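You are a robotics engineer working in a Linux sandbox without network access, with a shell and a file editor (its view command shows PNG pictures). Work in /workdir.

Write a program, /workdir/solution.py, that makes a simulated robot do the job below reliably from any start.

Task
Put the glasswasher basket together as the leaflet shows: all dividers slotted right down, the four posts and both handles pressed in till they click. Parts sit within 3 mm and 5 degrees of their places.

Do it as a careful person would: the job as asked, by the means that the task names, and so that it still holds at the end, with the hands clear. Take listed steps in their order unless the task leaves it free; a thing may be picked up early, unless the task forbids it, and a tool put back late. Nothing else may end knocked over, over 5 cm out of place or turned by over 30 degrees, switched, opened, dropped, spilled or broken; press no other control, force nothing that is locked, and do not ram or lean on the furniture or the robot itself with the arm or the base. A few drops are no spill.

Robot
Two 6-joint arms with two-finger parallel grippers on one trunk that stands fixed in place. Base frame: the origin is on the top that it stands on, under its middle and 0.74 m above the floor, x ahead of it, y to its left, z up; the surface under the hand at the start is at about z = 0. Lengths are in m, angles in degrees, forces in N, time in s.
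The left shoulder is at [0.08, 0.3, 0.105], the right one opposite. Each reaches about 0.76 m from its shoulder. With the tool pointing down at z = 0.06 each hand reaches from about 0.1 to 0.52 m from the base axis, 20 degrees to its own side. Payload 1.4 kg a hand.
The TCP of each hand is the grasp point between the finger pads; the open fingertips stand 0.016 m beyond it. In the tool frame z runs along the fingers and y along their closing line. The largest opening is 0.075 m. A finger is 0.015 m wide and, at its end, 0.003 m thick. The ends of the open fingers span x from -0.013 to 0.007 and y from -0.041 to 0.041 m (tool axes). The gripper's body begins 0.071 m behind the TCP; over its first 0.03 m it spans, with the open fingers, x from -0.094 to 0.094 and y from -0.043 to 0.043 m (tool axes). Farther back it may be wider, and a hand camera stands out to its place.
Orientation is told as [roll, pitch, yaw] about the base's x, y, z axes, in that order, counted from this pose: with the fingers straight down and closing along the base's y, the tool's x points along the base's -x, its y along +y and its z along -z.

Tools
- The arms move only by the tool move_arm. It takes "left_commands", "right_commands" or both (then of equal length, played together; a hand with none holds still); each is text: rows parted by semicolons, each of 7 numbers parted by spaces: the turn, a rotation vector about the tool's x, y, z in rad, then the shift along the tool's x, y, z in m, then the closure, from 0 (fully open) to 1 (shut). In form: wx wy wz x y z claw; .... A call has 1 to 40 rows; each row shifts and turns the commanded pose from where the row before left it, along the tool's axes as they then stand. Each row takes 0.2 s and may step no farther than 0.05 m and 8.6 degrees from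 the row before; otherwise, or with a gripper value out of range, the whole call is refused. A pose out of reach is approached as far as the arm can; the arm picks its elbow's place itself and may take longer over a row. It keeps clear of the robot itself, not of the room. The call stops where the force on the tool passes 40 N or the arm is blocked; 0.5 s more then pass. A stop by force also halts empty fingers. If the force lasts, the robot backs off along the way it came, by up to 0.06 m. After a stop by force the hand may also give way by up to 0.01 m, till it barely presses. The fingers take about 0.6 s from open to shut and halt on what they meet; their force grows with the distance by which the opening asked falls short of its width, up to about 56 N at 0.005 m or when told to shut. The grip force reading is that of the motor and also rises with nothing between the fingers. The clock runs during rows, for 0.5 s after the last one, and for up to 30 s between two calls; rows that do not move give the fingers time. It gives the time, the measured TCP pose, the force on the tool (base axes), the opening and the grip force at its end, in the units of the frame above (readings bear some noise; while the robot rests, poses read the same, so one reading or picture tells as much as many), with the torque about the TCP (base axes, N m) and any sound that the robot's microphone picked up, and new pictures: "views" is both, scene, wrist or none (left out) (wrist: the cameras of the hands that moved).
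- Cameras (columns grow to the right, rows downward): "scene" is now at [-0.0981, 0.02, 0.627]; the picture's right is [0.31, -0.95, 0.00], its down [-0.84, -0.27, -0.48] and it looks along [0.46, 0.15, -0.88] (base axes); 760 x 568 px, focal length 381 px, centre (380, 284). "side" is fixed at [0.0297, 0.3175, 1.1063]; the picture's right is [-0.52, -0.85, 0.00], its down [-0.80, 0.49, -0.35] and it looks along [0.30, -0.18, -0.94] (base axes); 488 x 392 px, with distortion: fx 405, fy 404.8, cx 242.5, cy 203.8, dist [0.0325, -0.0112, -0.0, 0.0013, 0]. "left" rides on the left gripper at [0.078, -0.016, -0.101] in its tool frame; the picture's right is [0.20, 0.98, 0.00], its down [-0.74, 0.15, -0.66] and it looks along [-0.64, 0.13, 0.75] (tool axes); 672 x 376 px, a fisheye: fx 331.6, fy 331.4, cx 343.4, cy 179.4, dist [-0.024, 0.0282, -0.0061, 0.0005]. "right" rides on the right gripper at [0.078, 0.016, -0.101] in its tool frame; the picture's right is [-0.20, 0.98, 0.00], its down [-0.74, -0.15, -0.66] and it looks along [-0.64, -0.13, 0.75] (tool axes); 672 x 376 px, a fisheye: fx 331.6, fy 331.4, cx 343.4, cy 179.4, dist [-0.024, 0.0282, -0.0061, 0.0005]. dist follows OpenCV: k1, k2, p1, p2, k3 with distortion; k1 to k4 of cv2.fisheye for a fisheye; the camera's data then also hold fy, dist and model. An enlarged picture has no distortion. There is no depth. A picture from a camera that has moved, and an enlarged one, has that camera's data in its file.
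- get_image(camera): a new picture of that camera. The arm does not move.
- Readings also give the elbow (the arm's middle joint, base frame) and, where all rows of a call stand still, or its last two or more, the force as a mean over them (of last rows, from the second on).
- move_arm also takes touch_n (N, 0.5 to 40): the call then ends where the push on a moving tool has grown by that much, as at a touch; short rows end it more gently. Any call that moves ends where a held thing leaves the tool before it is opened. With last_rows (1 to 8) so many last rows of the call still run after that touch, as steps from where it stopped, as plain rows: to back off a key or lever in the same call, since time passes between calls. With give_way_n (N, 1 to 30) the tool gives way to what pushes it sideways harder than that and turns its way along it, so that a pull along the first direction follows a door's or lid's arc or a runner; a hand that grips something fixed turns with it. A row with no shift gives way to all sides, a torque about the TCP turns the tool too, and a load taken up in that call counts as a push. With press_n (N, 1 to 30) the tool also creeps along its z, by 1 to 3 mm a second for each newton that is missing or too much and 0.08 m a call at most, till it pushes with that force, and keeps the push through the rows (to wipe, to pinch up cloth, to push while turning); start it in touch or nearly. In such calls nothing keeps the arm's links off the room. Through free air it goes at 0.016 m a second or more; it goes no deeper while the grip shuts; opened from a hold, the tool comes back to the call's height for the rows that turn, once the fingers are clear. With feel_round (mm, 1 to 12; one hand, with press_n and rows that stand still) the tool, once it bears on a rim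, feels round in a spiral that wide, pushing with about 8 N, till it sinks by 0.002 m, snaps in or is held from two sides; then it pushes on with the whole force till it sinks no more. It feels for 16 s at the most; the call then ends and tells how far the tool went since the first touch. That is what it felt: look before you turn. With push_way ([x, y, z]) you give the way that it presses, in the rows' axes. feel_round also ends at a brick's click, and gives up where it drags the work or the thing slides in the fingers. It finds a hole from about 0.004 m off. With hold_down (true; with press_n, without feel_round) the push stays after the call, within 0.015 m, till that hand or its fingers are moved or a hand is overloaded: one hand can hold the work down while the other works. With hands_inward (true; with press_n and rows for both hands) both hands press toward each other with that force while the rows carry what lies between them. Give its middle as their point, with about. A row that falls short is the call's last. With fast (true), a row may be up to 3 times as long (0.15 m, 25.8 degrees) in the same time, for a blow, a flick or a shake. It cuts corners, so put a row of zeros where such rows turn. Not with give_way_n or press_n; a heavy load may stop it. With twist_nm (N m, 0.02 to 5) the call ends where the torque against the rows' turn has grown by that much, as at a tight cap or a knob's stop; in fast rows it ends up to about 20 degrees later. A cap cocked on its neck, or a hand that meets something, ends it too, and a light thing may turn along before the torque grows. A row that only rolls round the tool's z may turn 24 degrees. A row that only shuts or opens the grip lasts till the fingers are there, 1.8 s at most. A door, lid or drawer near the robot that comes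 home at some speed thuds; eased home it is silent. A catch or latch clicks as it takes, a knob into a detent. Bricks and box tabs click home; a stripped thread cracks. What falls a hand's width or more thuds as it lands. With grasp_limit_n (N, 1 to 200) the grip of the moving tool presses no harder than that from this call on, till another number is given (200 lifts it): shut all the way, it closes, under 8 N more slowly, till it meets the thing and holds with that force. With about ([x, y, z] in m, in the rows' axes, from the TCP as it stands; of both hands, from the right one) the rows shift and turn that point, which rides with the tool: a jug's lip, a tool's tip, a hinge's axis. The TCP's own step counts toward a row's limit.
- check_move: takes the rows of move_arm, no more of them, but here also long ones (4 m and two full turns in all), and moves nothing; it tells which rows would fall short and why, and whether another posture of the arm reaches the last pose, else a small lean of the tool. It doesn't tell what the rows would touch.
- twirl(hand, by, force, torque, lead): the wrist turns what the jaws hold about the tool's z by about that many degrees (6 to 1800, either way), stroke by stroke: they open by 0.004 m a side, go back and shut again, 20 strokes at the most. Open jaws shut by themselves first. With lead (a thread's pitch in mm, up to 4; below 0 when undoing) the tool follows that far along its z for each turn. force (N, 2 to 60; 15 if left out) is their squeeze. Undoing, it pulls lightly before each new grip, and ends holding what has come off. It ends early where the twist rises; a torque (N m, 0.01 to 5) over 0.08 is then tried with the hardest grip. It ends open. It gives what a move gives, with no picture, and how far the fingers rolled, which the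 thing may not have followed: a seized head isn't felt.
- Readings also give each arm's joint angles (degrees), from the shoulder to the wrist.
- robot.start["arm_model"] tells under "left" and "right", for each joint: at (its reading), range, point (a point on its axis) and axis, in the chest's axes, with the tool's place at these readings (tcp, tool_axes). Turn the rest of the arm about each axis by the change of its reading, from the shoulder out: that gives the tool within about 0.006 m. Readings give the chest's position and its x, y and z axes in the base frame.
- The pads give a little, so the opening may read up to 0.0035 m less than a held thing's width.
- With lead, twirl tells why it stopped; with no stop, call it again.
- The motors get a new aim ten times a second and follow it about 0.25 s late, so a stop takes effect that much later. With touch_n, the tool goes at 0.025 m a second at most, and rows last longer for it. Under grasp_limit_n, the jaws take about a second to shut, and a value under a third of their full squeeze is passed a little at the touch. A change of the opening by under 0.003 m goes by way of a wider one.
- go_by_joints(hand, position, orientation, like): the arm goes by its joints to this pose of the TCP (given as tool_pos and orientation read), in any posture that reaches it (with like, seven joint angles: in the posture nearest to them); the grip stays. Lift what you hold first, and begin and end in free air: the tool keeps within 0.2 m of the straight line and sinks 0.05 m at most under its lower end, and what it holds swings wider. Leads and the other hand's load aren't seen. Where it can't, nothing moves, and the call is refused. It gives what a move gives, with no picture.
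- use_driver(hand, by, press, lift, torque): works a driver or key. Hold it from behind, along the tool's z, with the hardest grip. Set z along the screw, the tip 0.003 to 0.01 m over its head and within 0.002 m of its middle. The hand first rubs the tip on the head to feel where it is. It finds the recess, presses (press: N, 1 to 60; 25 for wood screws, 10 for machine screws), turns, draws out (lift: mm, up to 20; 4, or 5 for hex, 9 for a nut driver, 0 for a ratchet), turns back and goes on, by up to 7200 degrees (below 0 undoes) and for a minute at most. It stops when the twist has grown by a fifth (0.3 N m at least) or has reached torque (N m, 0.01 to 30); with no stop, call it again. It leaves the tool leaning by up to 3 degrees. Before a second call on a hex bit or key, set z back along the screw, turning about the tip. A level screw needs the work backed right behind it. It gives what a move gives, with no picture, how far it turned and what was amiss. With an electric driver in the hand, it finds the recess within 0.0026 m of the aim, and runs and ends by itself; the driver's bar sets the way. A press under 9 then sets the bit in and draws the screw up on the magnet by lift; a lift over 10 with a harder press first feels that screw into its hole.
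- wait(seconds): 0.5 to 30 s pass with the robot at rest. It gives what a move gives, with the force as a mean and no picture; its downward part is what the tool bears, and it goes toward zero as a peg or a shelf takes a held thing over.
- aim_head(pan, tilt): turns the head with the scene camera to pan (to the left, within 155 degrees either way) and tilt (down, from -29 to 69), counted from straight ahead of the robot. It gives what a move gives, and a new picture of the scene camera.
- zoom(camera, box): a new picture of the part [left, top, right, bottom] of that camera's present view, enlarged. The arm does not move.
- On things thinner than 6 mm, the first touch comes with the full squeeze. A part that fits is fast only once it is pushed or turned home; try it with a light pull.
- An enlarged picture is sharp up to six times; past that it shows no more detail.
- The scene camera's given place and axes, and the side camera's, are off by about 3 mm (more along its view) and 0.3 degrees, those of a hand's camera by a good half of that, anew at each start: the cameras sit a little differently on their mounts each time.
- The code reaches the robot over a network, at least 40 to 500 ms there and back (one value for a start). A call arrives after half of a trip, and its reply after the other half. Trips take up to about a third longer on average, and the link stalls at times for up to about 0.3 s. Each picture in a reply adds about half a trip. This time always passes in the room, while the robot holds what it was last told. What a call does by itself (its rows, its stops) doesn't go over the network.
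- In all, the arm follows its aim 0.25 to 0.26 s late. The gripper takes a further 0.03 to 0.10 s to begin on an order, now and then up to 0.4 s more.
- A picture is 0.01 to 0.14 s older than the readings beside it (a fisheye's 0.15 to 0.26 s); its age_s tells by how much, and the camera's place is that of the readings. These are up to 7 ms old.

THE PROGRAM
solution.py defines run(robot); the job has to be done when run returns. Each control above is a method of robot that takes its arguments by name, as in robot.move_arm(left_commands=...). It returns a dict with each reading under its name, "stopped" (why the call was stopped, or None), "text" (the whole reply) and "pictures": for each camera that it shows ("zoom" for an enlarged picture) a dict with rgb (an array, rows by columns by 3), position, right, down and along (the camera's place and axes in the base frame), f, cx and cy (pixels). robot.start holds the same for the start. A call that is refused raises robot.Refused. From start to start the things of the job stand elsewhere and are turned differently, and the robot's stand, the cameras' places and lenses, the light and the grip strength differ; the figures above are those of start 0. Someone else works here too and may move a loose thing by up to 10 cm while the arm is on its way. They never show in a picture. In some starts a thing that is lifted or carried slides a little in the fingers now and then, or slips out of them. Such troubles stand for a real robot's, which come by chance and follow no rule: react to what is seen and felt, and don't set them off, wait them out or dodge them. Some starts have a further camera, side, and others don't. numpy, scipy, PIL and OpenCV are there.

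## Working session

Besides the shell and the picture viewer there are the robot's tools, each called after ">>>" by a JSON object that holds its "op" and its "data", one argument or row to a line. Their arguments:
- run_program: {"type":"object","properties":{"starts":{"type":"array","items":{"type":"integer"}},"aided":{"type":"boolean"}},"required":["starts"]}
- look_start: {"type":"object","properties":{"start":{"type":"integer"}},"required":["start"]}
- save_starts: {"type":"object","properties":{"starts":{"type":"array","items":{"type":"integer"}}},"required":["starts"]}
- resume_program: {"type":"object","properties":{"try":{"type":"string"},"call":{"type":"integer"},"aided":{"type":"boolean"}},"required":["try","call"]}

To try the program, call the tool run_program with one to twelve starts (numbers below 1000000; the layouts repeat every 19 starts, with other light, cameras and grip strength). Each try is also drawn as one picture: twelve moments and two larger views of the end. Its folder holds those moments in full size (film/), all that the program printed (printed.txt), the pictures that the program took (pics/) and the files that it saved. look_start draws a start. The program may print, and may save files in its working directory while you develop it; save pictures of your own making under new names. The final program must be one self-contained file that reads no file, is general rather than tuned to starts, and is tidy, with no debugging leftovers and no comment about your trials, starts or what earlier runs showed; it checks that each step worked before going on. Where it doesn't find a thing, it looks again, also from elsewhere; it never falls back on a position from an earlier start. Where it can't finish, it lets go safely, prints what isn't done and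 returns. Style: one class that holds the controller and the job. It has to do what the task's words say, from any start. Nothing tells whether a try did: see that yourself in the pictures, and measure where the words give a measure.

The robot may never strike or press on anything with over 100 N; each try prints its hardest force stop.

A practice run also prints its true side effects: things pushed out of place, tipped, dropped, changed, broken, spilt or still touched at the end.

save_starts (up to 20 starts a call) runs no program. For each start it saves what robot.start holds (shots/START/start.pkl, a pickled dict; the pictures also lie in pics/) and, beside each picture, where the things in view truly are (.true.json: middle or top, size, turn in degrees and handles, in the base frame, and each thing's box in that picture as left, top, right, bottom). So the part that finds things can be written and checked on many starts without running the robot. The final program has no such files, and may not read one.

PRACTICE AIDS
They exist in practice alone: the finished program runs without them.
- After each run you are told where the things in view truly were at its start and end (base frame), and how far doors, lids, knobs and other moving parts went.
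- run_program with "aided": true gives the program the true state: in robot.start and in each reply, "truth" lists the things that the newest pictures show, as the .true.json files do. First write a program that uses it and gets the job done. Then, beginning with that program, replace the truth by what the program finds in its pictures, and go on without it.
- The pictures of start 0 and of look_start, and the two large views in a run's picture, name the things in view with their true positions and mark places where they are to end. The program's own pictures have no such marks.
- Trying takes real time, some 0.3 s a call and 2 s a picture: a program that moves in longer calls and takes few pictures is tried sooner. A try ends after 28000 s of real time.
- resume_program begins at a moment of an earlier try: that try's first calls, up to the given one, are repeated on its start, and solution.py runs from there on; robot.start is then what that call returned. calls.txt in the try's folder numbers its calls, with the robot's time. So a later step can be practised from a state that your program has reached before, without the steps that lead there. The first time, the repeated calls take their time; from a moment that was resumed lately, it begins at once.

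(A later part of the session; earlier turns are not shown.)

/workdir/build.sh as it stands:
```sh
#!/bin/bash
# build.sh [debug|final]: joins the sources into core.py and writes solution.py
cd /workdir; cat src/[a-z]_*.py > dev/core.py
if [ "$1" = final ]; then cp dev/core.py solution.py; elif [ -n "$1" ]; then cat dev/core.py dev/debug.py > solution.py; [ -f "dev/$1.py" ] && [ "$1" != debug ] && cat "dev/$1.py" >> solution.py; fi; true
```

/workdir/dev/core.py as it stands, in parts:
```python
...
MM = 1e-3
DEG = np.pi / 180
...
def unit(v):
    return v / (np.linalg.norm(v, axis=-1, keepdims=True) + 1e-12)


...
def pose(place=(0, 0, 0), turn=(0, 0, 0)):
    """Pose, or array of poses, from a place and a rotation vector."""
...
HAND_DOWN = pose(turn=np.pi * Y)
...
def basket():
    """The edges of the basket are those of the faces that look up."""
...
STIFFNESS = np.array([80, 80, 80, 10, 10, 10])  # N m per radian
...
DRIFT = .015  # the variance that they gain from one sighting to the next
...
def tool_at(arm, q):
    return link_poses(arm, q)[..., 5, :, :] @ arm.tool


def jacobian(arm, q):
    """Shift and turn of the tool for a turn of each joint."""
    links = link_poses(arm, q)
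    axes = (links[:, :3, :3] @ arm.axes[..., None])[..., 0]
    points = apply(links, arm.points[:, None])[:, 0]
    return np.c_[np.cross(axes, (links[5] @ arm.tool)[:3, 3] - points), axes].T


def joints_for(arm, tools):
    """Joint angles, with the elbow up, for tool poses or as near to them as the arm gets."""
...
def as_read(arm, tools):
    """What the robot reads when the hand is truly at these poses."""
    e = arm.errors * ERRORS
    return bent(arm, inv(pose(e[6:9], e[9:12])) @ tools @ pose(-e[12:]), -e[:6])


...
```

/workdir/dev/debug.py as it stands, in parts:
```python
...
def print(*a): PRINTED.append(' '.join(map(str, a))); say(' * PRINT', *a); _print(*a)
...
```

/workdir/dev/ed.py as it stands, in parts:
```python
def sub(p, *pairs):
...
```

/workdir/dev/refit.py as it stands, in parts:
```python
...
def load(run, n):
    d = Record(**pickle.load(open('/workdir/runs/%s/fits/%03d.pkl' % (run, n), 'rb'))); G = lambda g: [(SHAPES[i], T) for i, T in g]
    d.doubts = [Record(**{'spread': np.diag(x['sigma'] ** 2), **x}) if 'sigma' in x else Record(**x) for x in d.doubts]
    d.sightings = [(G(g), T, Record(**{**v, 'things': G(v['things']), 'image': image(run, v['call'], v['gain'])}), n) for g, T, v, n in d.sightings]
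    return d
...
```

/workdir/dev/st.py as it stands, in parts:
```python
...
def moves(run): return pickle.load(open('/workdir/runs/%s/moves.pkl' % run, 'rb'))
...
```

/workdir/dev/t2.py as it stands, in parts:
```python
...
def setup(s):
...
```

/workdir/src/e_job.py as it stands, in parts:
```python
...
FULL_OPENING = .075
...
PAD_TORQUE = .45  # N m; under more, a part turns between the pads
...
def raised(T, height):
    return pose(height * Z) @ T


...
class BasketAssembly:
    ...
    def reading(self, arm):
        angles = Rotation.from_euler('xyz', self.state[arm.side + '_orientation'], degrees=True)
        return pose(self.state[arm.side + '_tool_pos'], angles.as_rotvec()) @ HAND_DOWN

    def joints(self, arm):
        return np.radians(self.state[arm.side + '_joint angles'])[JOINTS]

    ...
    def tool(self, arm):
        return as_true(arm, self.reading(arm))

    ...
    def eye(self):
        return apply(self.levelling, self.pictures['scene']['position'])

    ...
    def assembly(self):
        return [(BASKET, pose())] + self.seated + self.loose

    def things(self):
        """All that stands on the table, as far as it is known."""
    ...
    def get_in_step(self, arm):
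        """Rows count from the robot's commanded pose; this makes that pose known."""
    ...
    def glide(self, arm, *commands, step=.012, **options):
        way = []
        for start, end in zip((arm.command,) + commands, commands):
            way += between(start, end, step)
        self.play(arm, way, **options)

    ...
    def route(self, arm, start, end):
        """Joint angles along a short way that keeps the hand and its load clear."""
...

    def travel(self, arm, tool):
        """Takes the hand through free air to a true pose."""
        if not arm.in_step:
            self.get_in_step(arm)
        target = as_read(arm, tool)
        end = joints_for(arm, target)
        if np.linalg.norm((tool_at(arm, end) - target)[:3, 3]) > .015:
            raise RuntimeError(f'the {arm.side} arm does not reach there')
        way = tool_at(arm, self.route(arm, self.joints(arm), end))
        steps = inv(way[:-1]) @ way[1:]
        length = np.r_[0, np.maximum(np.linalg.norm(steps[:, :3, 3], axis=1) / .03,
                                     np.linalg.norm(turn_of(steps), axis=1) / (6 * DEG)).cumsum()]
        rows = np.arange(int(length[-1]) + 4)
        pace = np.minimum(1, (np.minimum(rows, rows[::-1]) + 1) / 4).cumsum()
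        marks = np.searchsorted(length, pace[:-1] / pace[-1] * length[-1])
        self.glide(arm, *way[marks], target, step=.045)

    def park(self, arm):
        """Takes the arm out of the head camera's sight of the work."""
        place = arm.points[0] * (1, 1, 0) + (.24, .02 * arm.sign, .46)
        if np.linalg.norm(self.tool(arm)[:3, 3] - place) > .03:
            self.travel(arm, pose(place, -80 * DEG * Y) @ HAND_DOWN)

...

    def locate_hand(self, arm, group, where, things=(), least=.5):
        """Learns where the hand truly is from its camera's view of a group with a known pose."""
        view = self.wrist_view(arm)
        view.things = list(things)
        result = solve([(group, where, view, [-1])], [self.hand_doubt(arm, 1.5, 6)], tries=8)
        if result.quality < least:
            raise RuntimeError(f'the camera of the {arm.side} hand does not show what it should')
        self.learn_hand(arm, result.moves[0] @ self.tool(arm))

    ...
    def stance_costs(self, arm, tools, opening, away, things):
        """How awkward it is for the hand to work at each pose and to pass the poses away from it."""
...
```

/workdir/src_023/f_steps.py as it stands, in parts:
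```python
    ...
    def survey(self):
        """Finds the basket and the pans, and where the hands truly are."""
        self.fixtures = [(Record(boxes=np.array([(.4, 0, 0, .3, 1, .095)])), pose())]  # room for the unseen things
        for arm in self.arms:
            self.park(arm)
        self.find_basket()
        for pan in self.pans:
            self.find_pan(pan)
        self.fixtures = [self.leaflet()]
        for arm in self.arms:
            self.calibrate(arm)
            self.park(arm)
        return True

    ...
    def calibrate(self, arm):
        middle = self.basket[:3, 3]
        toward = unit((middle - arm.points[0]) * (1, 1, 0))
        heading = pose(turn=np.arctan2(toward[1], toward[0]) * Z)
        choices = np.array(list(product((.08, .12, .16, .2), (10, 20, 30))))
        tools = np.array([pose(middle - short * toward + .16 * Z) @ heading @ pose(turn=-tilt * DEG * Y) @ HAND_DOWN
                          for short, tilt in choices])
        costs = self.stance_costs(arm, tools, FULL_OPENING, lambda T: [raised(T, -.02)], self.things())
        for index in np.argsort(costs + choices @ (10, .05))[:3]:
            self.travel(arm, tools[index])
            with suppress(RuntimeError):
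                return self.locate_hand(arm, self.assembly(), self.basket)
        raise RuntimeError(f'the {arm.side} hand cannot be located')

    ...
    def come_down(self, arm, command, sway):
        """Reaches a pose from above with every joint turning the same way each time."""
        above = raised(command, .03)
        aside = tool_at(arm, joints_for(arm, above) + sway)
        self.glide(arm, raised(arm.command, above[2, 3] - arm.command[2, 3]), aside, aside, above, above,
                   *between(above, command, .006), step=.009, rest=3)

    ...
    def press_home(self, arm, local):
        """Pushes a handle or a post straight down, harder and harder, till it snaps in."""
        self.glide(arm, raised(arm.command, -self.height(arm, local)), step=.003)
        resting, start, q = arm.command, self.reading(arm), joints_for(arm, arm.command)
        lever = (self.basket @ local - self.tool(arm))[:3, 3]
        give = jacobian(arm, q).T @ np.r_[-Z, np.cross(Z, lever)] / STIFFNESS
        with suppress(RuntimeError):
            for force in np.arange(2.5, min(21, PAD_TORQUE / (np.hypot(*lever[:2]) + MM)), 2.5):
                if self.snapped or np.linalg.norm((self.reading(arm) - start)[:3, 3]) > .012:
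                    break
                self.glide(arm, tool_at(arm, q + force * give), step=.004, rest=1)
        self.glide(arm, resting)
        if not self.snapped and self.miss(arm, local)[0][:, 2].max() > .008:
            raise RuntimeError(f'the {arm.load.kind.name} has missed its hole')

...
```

```bash
cd /workdir/dev && cat > short.py <<'EOF'
from refit import *
import re
for d in sorted(sum((glob.glob('/workdir/runs/%s_*'%p) for p in sys.argv[1:]),[])):
    try: M=pickle.load(open(d+'/moves.pkl','rb'))
    except Exception as e: print(d,e); continue
    n=int(d.split('start')[1]); start=pickle.load(open('/workdir/shots/1/start.pkl','rb'))
    S=pickle.load
    L=open(d+'/log.txt').read().split('\n')
    st=sorted(glob.glob(d+'/fits/state*.pkl'))[0]
    class U(pickle.Unpickler):
        def persistent_load(s,n): return None
        def find_class(s,m,n): return Record if n in('Record','SimpleNamespace') else super().find_class(m,n)
    arms={a.side:a for a in U(open(st,'rb')).load()['arms']}
    W={m[0]:m for m in M}; cur=None; out=[]
    for l in L:
        if l.startswith('enter'): cur=[l.split()[1],[]]; out.append(cur)
        elif re.match(r'(slot_down|press_home|release|recover)',l): 
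            if cur: cur.append(l.split()[0])
            cur=None
        elif cur and l.startswith('  #'):
            m=W[int(l.split()[0][1:])]; a=arms[m[1]]; e=tool_at(a,joints_for(a,m[2]))
            cur[1].append(round(float(np.linalg.norm((e-m[2])[:3,3])/MM),1))
    for o in out:
        if o[1] and max(o[1])>1: print(os.path.basename(d),n%19,o)
EOF
OMP_NUM_THREADS=1 python short.py 028 029 030 031
```

```text
031_start11403 3 ['#235', [10.9, 14.7, 11.5, 8.6, 9.2, 3.1, 9.1, 8.8, 9.9, 5.3, 2.9, 6.3, 4.1, 2.6, 5.6], 'recover']
```

```bash
cd /workdir && python - <<'EOF'
import sys
sys.path.insert(0,'/workdir/dev')
from ed import sub
sub('src/e_job.py',
'''    def travel(self, arm, tool):
        """Takes the hand through free air to a true pose."""
        if not arm.in_step:
            self.get_in_step(arm)
        target = as_read(arm, tool)
        end = joints_for(arm, target)
        if np.linalg.norm((tool_at(arm, end) - target)[:3, 3]) > .015:
            raise RuntimeError(f'the {arm.side} arm does not reach there')
        way = tool_at(arm, self.route(arm, self.joints(arm), end))
''','''    def check_reach(self, arm, command, leeway):
        if np.linalg.norm((tool_at(arm, joints_for(arm, command)) - command)[:3, 3]) > leeway:
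            raise RuntimeError(f'the {arm.side} arm does not reach there')

    def travel(self, arm, tool):
        """Takes the hand through free air to a true pose."""
        if not arm.in_step:
            self.get_in_step(arm)
        target = as_read(arm, tool)
        self.check_reach(arm, target, .015)
        way = tool_at(arm, self.route(arm, self.joints(arm), joints_for(arm, target)))
''',
'''    def locate_hand(self, arm, group, where, things=(), least=.5):
        """Learns where the hand truly is from its camera's view of a group with a known pose."""
''','''    def locate_hand(self, arm, group, where, things=(), strictly=False):
        """Learns where the hand truly is from its camera's view of a group with a known pose."""
''',
'''        if result.quality < least:
''','''        if result.quality < .5 or strictly and result.quality + result.matches[0].hit.mean() < 1.53:
''')
sub('src/f_steps.py',
'''        choices = np.array(list(product((.08, .12, .16, .2), (10, 20, 30))))
        tools = np.array([pose(middle - short * toward + .16 * Z) @ heading @ pose(turn=-tilt * DEG * Y) @ HAND_DOWN
                          for short, tilt in choices])
        costs = self.stance_costs(arm, tools, FULL_OPENING, lambda T: [raised(T, -.02)], self.things())
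        for index in np.argsort(costs + choices @ (10, .05))[:3]:
            self.travel(arm, tools[index])
            with suppress(RuntimeError):
                return self.locate_hand(arm, self.assembly(), self.basket)
''','''        tools = np.array([pose(middle - short * toward + height * Z) @ heading @ pose(turn=-tilt * DEG * Y) @ HAND_DOWN
                          for height, tilt in ((.16, 10), (.21, 20), (.16, 20)) for short in (.12, .16, .08)])
        costs = self.stance_costs(arm, tools, FULL_OPENING, lambda T: [raised(T, -.02)], self.things())
        for index in np.argsort(costs + .5 * np.arange(len(tools)))[:3]:
            self.travel(arm, tools[index])
            with suppress(RuntimeError):
                return self.locate_hand(arm, self.assembly(), self.basket, strictly=True)
''',
'''        above = raised(command, .03)
''','''        self.check_reach(arm, command, .006)
        above = raised(command, .03)
''',
('        lever = (self.basket @ local', '        self.glide(arm, resting)'),
'''        lever = np.cross(Z, (self.basket @ local - self.tool(arm))[:3, 3])
        bearable = PAD_TORQUE / (np.linalg.norm(lever) + MM)
        with suppress(RuntimeError):
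            for force in np.arange(2.5, 21 if bearable > 11 else bearable, 2.5):
                if self.snapped or np.linalg.norm((self.reading(arm) - start)[:3, 3]) > .012:
                    break
                give = jacobian(arm, q).T @ np.r_[-force * Z, min(force, bearable) * lever] / STIFFNESS
                self.glide(arm, tool_at(arm, q + give), step=.004, rest=1)
''',
'''            self.park(arm)
        if self.basket is not None:
''','''            self.park(arm)
            arm.spread = arm.spread + 10 * DRIFT * np.eye(15)
        if self.basket is not None:
''')
EOF
cat dev/ed.py; sed -n '/def press_home/,/def release/p' src/f_steps.py; cat dev/t2.py dev/t3.py
```

```text
def sub(p, *pairs):
    p='/workdir/'+p; s=open(p).read()
    for a,b in zip(pairs[::2],pairs[1::2]):
        if isinstance(a,tuple):
            i=s.index(a[0]); j=s.index(a[1],i+1) if a[1] else len(s); s=s[:i]+b+s[j:]
        else:
            assert a in s,(p,a); s=s.replace(a,b)
    open(p,'w').write(s)
    def press_home(self, arm, local):
        """Pushes a handle or a post straight down, harder and harder, till it snaps in."""
        self.glide(arm, raised(arm.command, -self.height(arm, local)), step=.003)
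        resting, start, q = arm.command, self.reading(arm), joints_for(arm, arm.command)
        lever = np.cross(Z, (self.basket @ local - self.tool(arm))[:3, 3])
        bearable = PAD_TORQUE / (np.linalg.norm(lever) + MM)
        with suppress(RuntimeError):
            for force in np.arange(2.5, 21 if bearable > 11 else bearable, 2.5):
                if self.snapped or np.linalg.norm((self.reading(arm) - start)[:3, 3]) > .012:
                    break
                give = jacobian(arm, q).T @ np.r_[-force * Z, min(force, bearable) * lever] / STIFFNESS
                self.glide(arm, tool_at(arm, q + give), step=.004, rest=1)
        self.glide(arm, resting)
        if not self.snapped and self.miss(arm, local)[0][:, 2].max() > .008:
            raise RuntimeError(f'the {arm.load.kind.name} has missed its hole')

    def release(self, arm):
from core import *
import pickle,time,sys,lay
np.set_printoptions(precision=3,suppress=True,linewidth=200)
def setup(s):
    st=pickle.load(open(f'/workdir/shots/{s}/start.pkl','rb'))
    job=BasketAssembly(Record(start=st,Refused=KeyError)); d={t['name']:t for t in lay.things(s)}
    P=lambda n,a:pose([*d[n]['centre'][:2],0],(d[n]['yaw']+a)*DEG*Z)
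    job.basket=P('glasswasher basket',0); job.pans[0].pose=P('basket handle pan',90); job.pans[1].pose=P('basket post pan',90)
    job.pictures['scene']=dict(position=np.array([-.088,0,.6345]))
    ahead=unit(np.cross(job.pans[0].pose[:3,3]-job.pans[1].pose[:3,3],Z)); side=np.cross(Z,ahead)
    foot=job.basket[:3,3]+ahead*(((corners_of([(BASKET,job.basket)])-job.basket[:3,3])@ahead).max()+.02)
    job.fixtures.append((Record(boxes=np.array([(.05,0,.14,.05,.21,.14)])),frame(foot,[ahead,side,Z])@pose(turn=18*DEG*Y)))
    job.state=dict(st)
    for arm in job.arms:
        T=pose(arm.points[0] * (1, 1, 0) + (.24, .02 * arm.sign, .46), -80 * DEG * Y) @ HAND_DOWN
        job.state[arm.side+'_tool_pos']=T[:3,3]; job.state[arm.side+'_orientation']=[0,-80,0]; job.state[arm.side+'_joint angles']=np.insert(joints_for(arm,T)/DEG,2,0)
    return job
def desc(g): return '(%d,%d,%d)'%(round(g[0,3]*1e3),round(g[2,3]*1e3),round(np.degrees(np.arccos(min(1,-g[2,2])))))
if __name__=='__main__':
 for s in map(int,sys.argv[1:]):
    job=setup(s); t=time.time(); print('layout',s)
    for kind,places in STEPS:
        pan=[p for p in job.pans if any(k is kind for k,_ in p.parts)][0]; o=[]; places=list(places)
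        while places:
            try:
                idx=[i for i,(k,T) in enumerate(pan.parts) if k is kind]
                p=job.plan(kind,[pan.pose@pan.parts[i][1] for i in idx],places); txt='%s%s %.1f'%(p.arm.side[0],desc(p.grip),p.cost)
                del pan.parts[idx[p.source]]
                if p.goal is not p.place:
                    job.loose=[(kind,p.place)]
                    p=job.plan(kind,[job.basket@p.place]+[pan.pose@T for k,T in pan.parts if k is kind],places,0); txt+=' R %s%s %.1f'%(p.arm.side[0],desc(p.grip),p.cost)+' AGAIN'*(p.goal is not p.place)
                    job.loose=[]
                place=p.goal
            except RuntimeError as e: txt='FAIL '+str(e); place=places[0]
            places=[q for q in places if q is not place]
            o.append(txt); job.seated.append((kind,place))
        print('  ',kind.name,' | '.join(o))
    print('  time %.1f'%(time.time()-t))
# planner on layouts with random hand errors and (optionally) the whole work turned/shifted:  t3.py MODE seeds...
from t2 import *
from multiprocessing import Pool
ERRS=pickle.load(open('/workdir/dev/errs.pkl','rb'))
def plan_all(job):
    out=[]; worst=0
    for kind,places in STEPS:
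        pan=[p for p in job.pans if any(k is kind for k,_ in p.parts)][0]; places=list(places)
        while places:
            try:
                idx=[i for i,(k,T) in enumerate(pan.parts) if k is kind]
                p=job.plan(kind,[pan.pose@pan.parts[i][1] for i in idx],places); txt='%s%s %.1f'%(p.arm.side[0],desc(p.grip),p.cost); c=p.cost
                del pan.parts[idx[p.source]]
                if p.goal is not p.place:
                    job.loose=[(kind,p.place)]; txt+=' R'
                    p=job.plan(kind,[job.basket@p.place]+[pan.pose@T for k,T in pan.parts if k is kind],places,0); txt+=' AGAIN'*(p.goal is not p.place)
                    job.loose=[]
                place=p.goal
            except RuntimeError as e: out.append(kind.name[:5]+' FAIL%d'%len(places)); break
            places=[q for q in places if q is not place]
            if c>17 or 'AGAIN' in txt: out.append(kind.name[:5]+' '+txt)
            job.seated.append((kind,place))
    return out
def make(mode,seed):
    r=np.random.default_rng(seed); s=16 if mode=='16' else seed%19 if mode in('same','near') else int(r.choice([1,2,3,4,5,6,8,10,11,12,13,14,15,17,18]))
    while True:
        job=setup(s); M=pose()
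        if mode=='near': M=pose([r.normal()*.015,r.normal()*.03,0],r.normal()*3*DEG*Z)
        if mode=='turn':
            a=r.choice([-1,1])*r.uniform(15,48); c=job.basket[:3,3]*1
            M=pose([r.uniform(.3,.38),-a/44*r.uniform(.05,.18),0])@pose(turn=a*DEG*Z)@pose(-c)
        job.basket=M@job.basket; job.fixtures[-1]=(job.fixtures[-1][0],M@job.fixtures[-1][1])
        for p in job.pans: p.pose=M@p.pose
        feet=np.array([(.06,.3,.03,.06),(.06,-.3,.03,.06),(-.02,0,.03,.05)])
        if mode!='turn' or clearance(feet+(0,0,.04,0),[t for t in job.things() if not any(t is m for m in MAST)])>0 and max(np.hypot(*(p.pose[:2,3]-(.08,.3*np.sign(p.pose[1,3])))) for p in job.pans)<.58: break
    for a in job.arms: a.errors=ERRS[r.integers(len(ERRS))]*r.choice([1,-1],p=[.75,.25])+.3*r.normal(size=15)
    return s,job
def one(a):
    s,job=make(*a); o=plan_all(job)
    return a[1],s,'B(%.2f,%.2f,%d) H(%.2f,%.2f) P(%.2f,%.2f)'%(*job.basket[:2,3],turn_of(job.basket)[2]/DEG,*job.pans[0].pose[:2,3],*job.pans[1].pose[:2,3]),o
if __name__=='__main__':
    R=Pool(2).map(one,[(sys.argv[1],s) for s in range(int(sys.argv[2]),int(sys.argv[3]))],1)
    for r in R:
        if any('FAIL' in x or 'AGAIN' in x for x in r[3]) or len(sys.argv)>4: print(*r)
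    print('failed',sum(any('FAIL' in x for x in r[3]) for r in R),'of',len(R))
```

```bash
cd /workdir && python - <<'EOF'
import sys
sys.path.insert(0,'/workdir/dev')
from ed import sub
sub('src/f_steps.py',
'''        """Pushes a handle or a post straight down, harder and harder, till it snaps in."""
''','''        """Pushes a handle or a post straight down, harder and harder, till it snaps in.
        The pads bear little torque, so a handle that is held near its end gets less."""
''',
'21 if bearable > 11 else bearable','21 if np.linalg.norm(lever) < .04 else bearable')
import pickle, numpy as np
E=np.array(pickle.load(open('dev/errs.pkl','rb'))); print(E.shape, E.std(0).round(2))
E[:,6]*=6/11; pickle.dump(E,open('dev/errs.pkl','wb'))
EOF
./build.sh; cd dev; cat > cal4.py <<'EOF'
from t2 import *
for s in range(19):
    job=setup(s); o=[]
    for arm in job.arms:
        middle = job.basket[:3, 3]
        toward = unit((middle - arm.points[0]) * (1, 1, 0))
        heading = pose(turn=np.arctan2(toward[1], toward[0]) * Z)
        C=[(short,height,tilt) for height, tilt in ((.16, 10), (.21, 20), (.16, 20)) for short in (.12, .16, .08)]
        tools = np.array([pose(middle - short * toward + height * Z) @ heading @ pose(turn=-tilt * DEG * Y) @ HAND_DOWN for short,height,tilt in C])
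        costs = job.stance_costs(arm, tools, FULL_OPENING, lambda T: [raised(T, -.02)], job.things())
        o.append(' '.join('%s:%.1f'%(C[i],costs[i]) for i in np.argsort(costs + .5 * np.arange(len(tools)))[:3]))
    print(s,' | '.join(o))
EOF
OMP_NUM_THREADS=1 python cal4.py; OMP_NUM_THREADS=1 python t3.py same 0 19
```

```text
(24, 15) [0.64 0.79 0.45 1.17 0.88 0.96 1.75 0.37 0.45 0.43 0.56 0.83 1.42 0.81
 1.14]
0 (0.08, 0.16, 10):0.7 (0.08, 0.16, 20):0.0 (0.12, 0.16, 20):1.2 | (0.12, 0.16, 20):0.0 (0.16, 0.16, 20):0.0 (0.16, 0.21, 20):3.8
1 (0.12, 0.16, 10):0.0 (0.16, 0.16, 10):0.0 (0.08, 0.16, 10):0.0 | (0.12, 0.16, 10):0.0 (0.16, 0.16, 10):0.0 (0.08, 0.16, 10):0.0
2 (0.12, 0.16, 10):0.0 (0.16, 0.16, 10):0.0 (0.08, 0.16, 10):0.0 | (0.12, 0.16, 10):0.0 (0.16, 0.16, 10):0.0 (0.08, 0.16, 10):0.0
3 (0.12, 0.16, 10):0.0 (0.16, 0.16, 10):0.0 (0.08, 0.16, 10):0.0 | (0.12, 0.16, 10):0.0 (0.16, 0.16, 10):0.1 (0.08, 0.16, 10):0.0
4 (0.12, 0.16, 10):0.0 (0.08, 0.16, 10):0.0 (0.16, 0.16, 10):0.5 | (0.12, 0.16, 10):0.0 (0.16, 0.16, 10):0.0 (0.08, 0.16, 10):0.4
5 (0.12, 0.16, 10):0.0 (0.16, 0.16, 10):0.0 (0.08, 0.16, 10):0.2 | (0.12, 0.16, 10):0.0 (0.16, 0.16, 10):0.0 (0.08, 0.16, 10):0.4
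6 (0.12, 0.16, 10):0.0 (0.16, 0.16, 10):0.0 (0.08, 0.16, 10):0.0 | (0.12, 0.16, 10):0.0 (0.16, 0.16, 10):0.0 (0.08, 0.16, 10):0.0
7 (0.16, 0.16, 10):0.1 (0.12, 0.16, 10):1.7 (0.16, 0.21, 20):0.0 | (0.12, 0.16, 10):0.0 (0.16, 0.16, 10):0.3 (0.08, 0.16, 10):0.0
8 (0.12, 0.16, 10):0.0 (0.08, 0.16, 10):0.0 (0.16, 0.16, 10):0.9 | (0.12, 0.16, 10):0.0 (0.16, 0.16, 10):0.0 (0.08, 0.16, 10):0.3
9 (0.08, 0.16, 10):0.2 (0.12, 0.16, 10):1.9 (0.12, 0.16, 20):0.0 | (0.16, 0.16, 20):0.0 (0.12, 0.16, 20):1.2 (0.16, 0.21, 20):10.8
10 (0.12, 0.16, 10):0.0 (0.16, 0.16, 10):0.0 (0.08, 0.16, 10):0.0 | (0.12, 0.16, 10):0.0 (0.16, 0.16, 10):0.0 (0.12, 0.21, 20):0.0
11 (0.12, 0.16, 10):0.0 (0.08, 0.16, 10):0.0 (0.16, 0.16, 10):0.8 | (0.12, 0.16, 10):0.0 (0.16, 0.16, 10):0.0 (0.08, 0.16, 10):0.0
12 (0.12, 0.16, 10):0.0 (0.16, 0.16, 10):0.0 (0.08, 0.16, 10):0.0 | (0.12, 0.16, 10):0.0 (0.16, 0.16, 10):0.0 (0.08, 0.16, 10):0.0
13 (0.12, 0.16, 10):0.0 (0.08, 0.16, 10):0.0 (0.16, 0.16, 10):0.7 | (0.12, 0.16, 10):0.0 (0.16, 0.16, 10):0.0 (0.08, 0.16, 10):0.1
14 (0.12, 0.16, 10):0.0 (0.16, 0.16, 10):0.1 (0.08, 0.16, 10):0.0 | (0.12, 0.16, 10):0.0 (0.16, 0.16, 10):0.0 (0.08, 0.16, 10):0.0
15 (0.12, 0.16, 10):0.0 (0.16, 0.16, 10):0.0 (0.08, 0.16, 10):0.0 | (0.12, 0.16, 10):0.0 (0.16, 0.16, 10):0.0 (0.08, 0.16, 10):0.0
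16 (0.12, 0.16, 10):0.0 (0.08, 0.16, 10):0.0 (0.16, 0.16, 10):0.8 | (0.16, 0.16, 10):1.6 (0.16, 0.21, 20):0.6 (0.12, 0.16, 20):0.0
17 (0.12, 0.16, 10):0.0 (0.08, 0.16, 10):0.0 (0.16, 0.16, 10):0.9 | (0.12, 0.16, 10):0.0 (0.16, 0.16, 10):0.0 (0.08, 0.16, 10):0.3
18 (0.12, 0.16, 10):0.2 (0.08, 0.16, 10):0.0 (0.16, 0.16, 10):1.9 | (0.16, 0.16, 10):0.0 (0.12, 0.16, 10):1.4 (0.16, 0.21, 20):0.0
failed 0 of 19
```

```bash
cd /workdir && awk 'length>120' src/*.py; rm -rf src_024; cp -r src src_024; ./build.sh debug; python -c "import ast;ast.parse(open('solution.py').read())"
```

```text
(no output)
```

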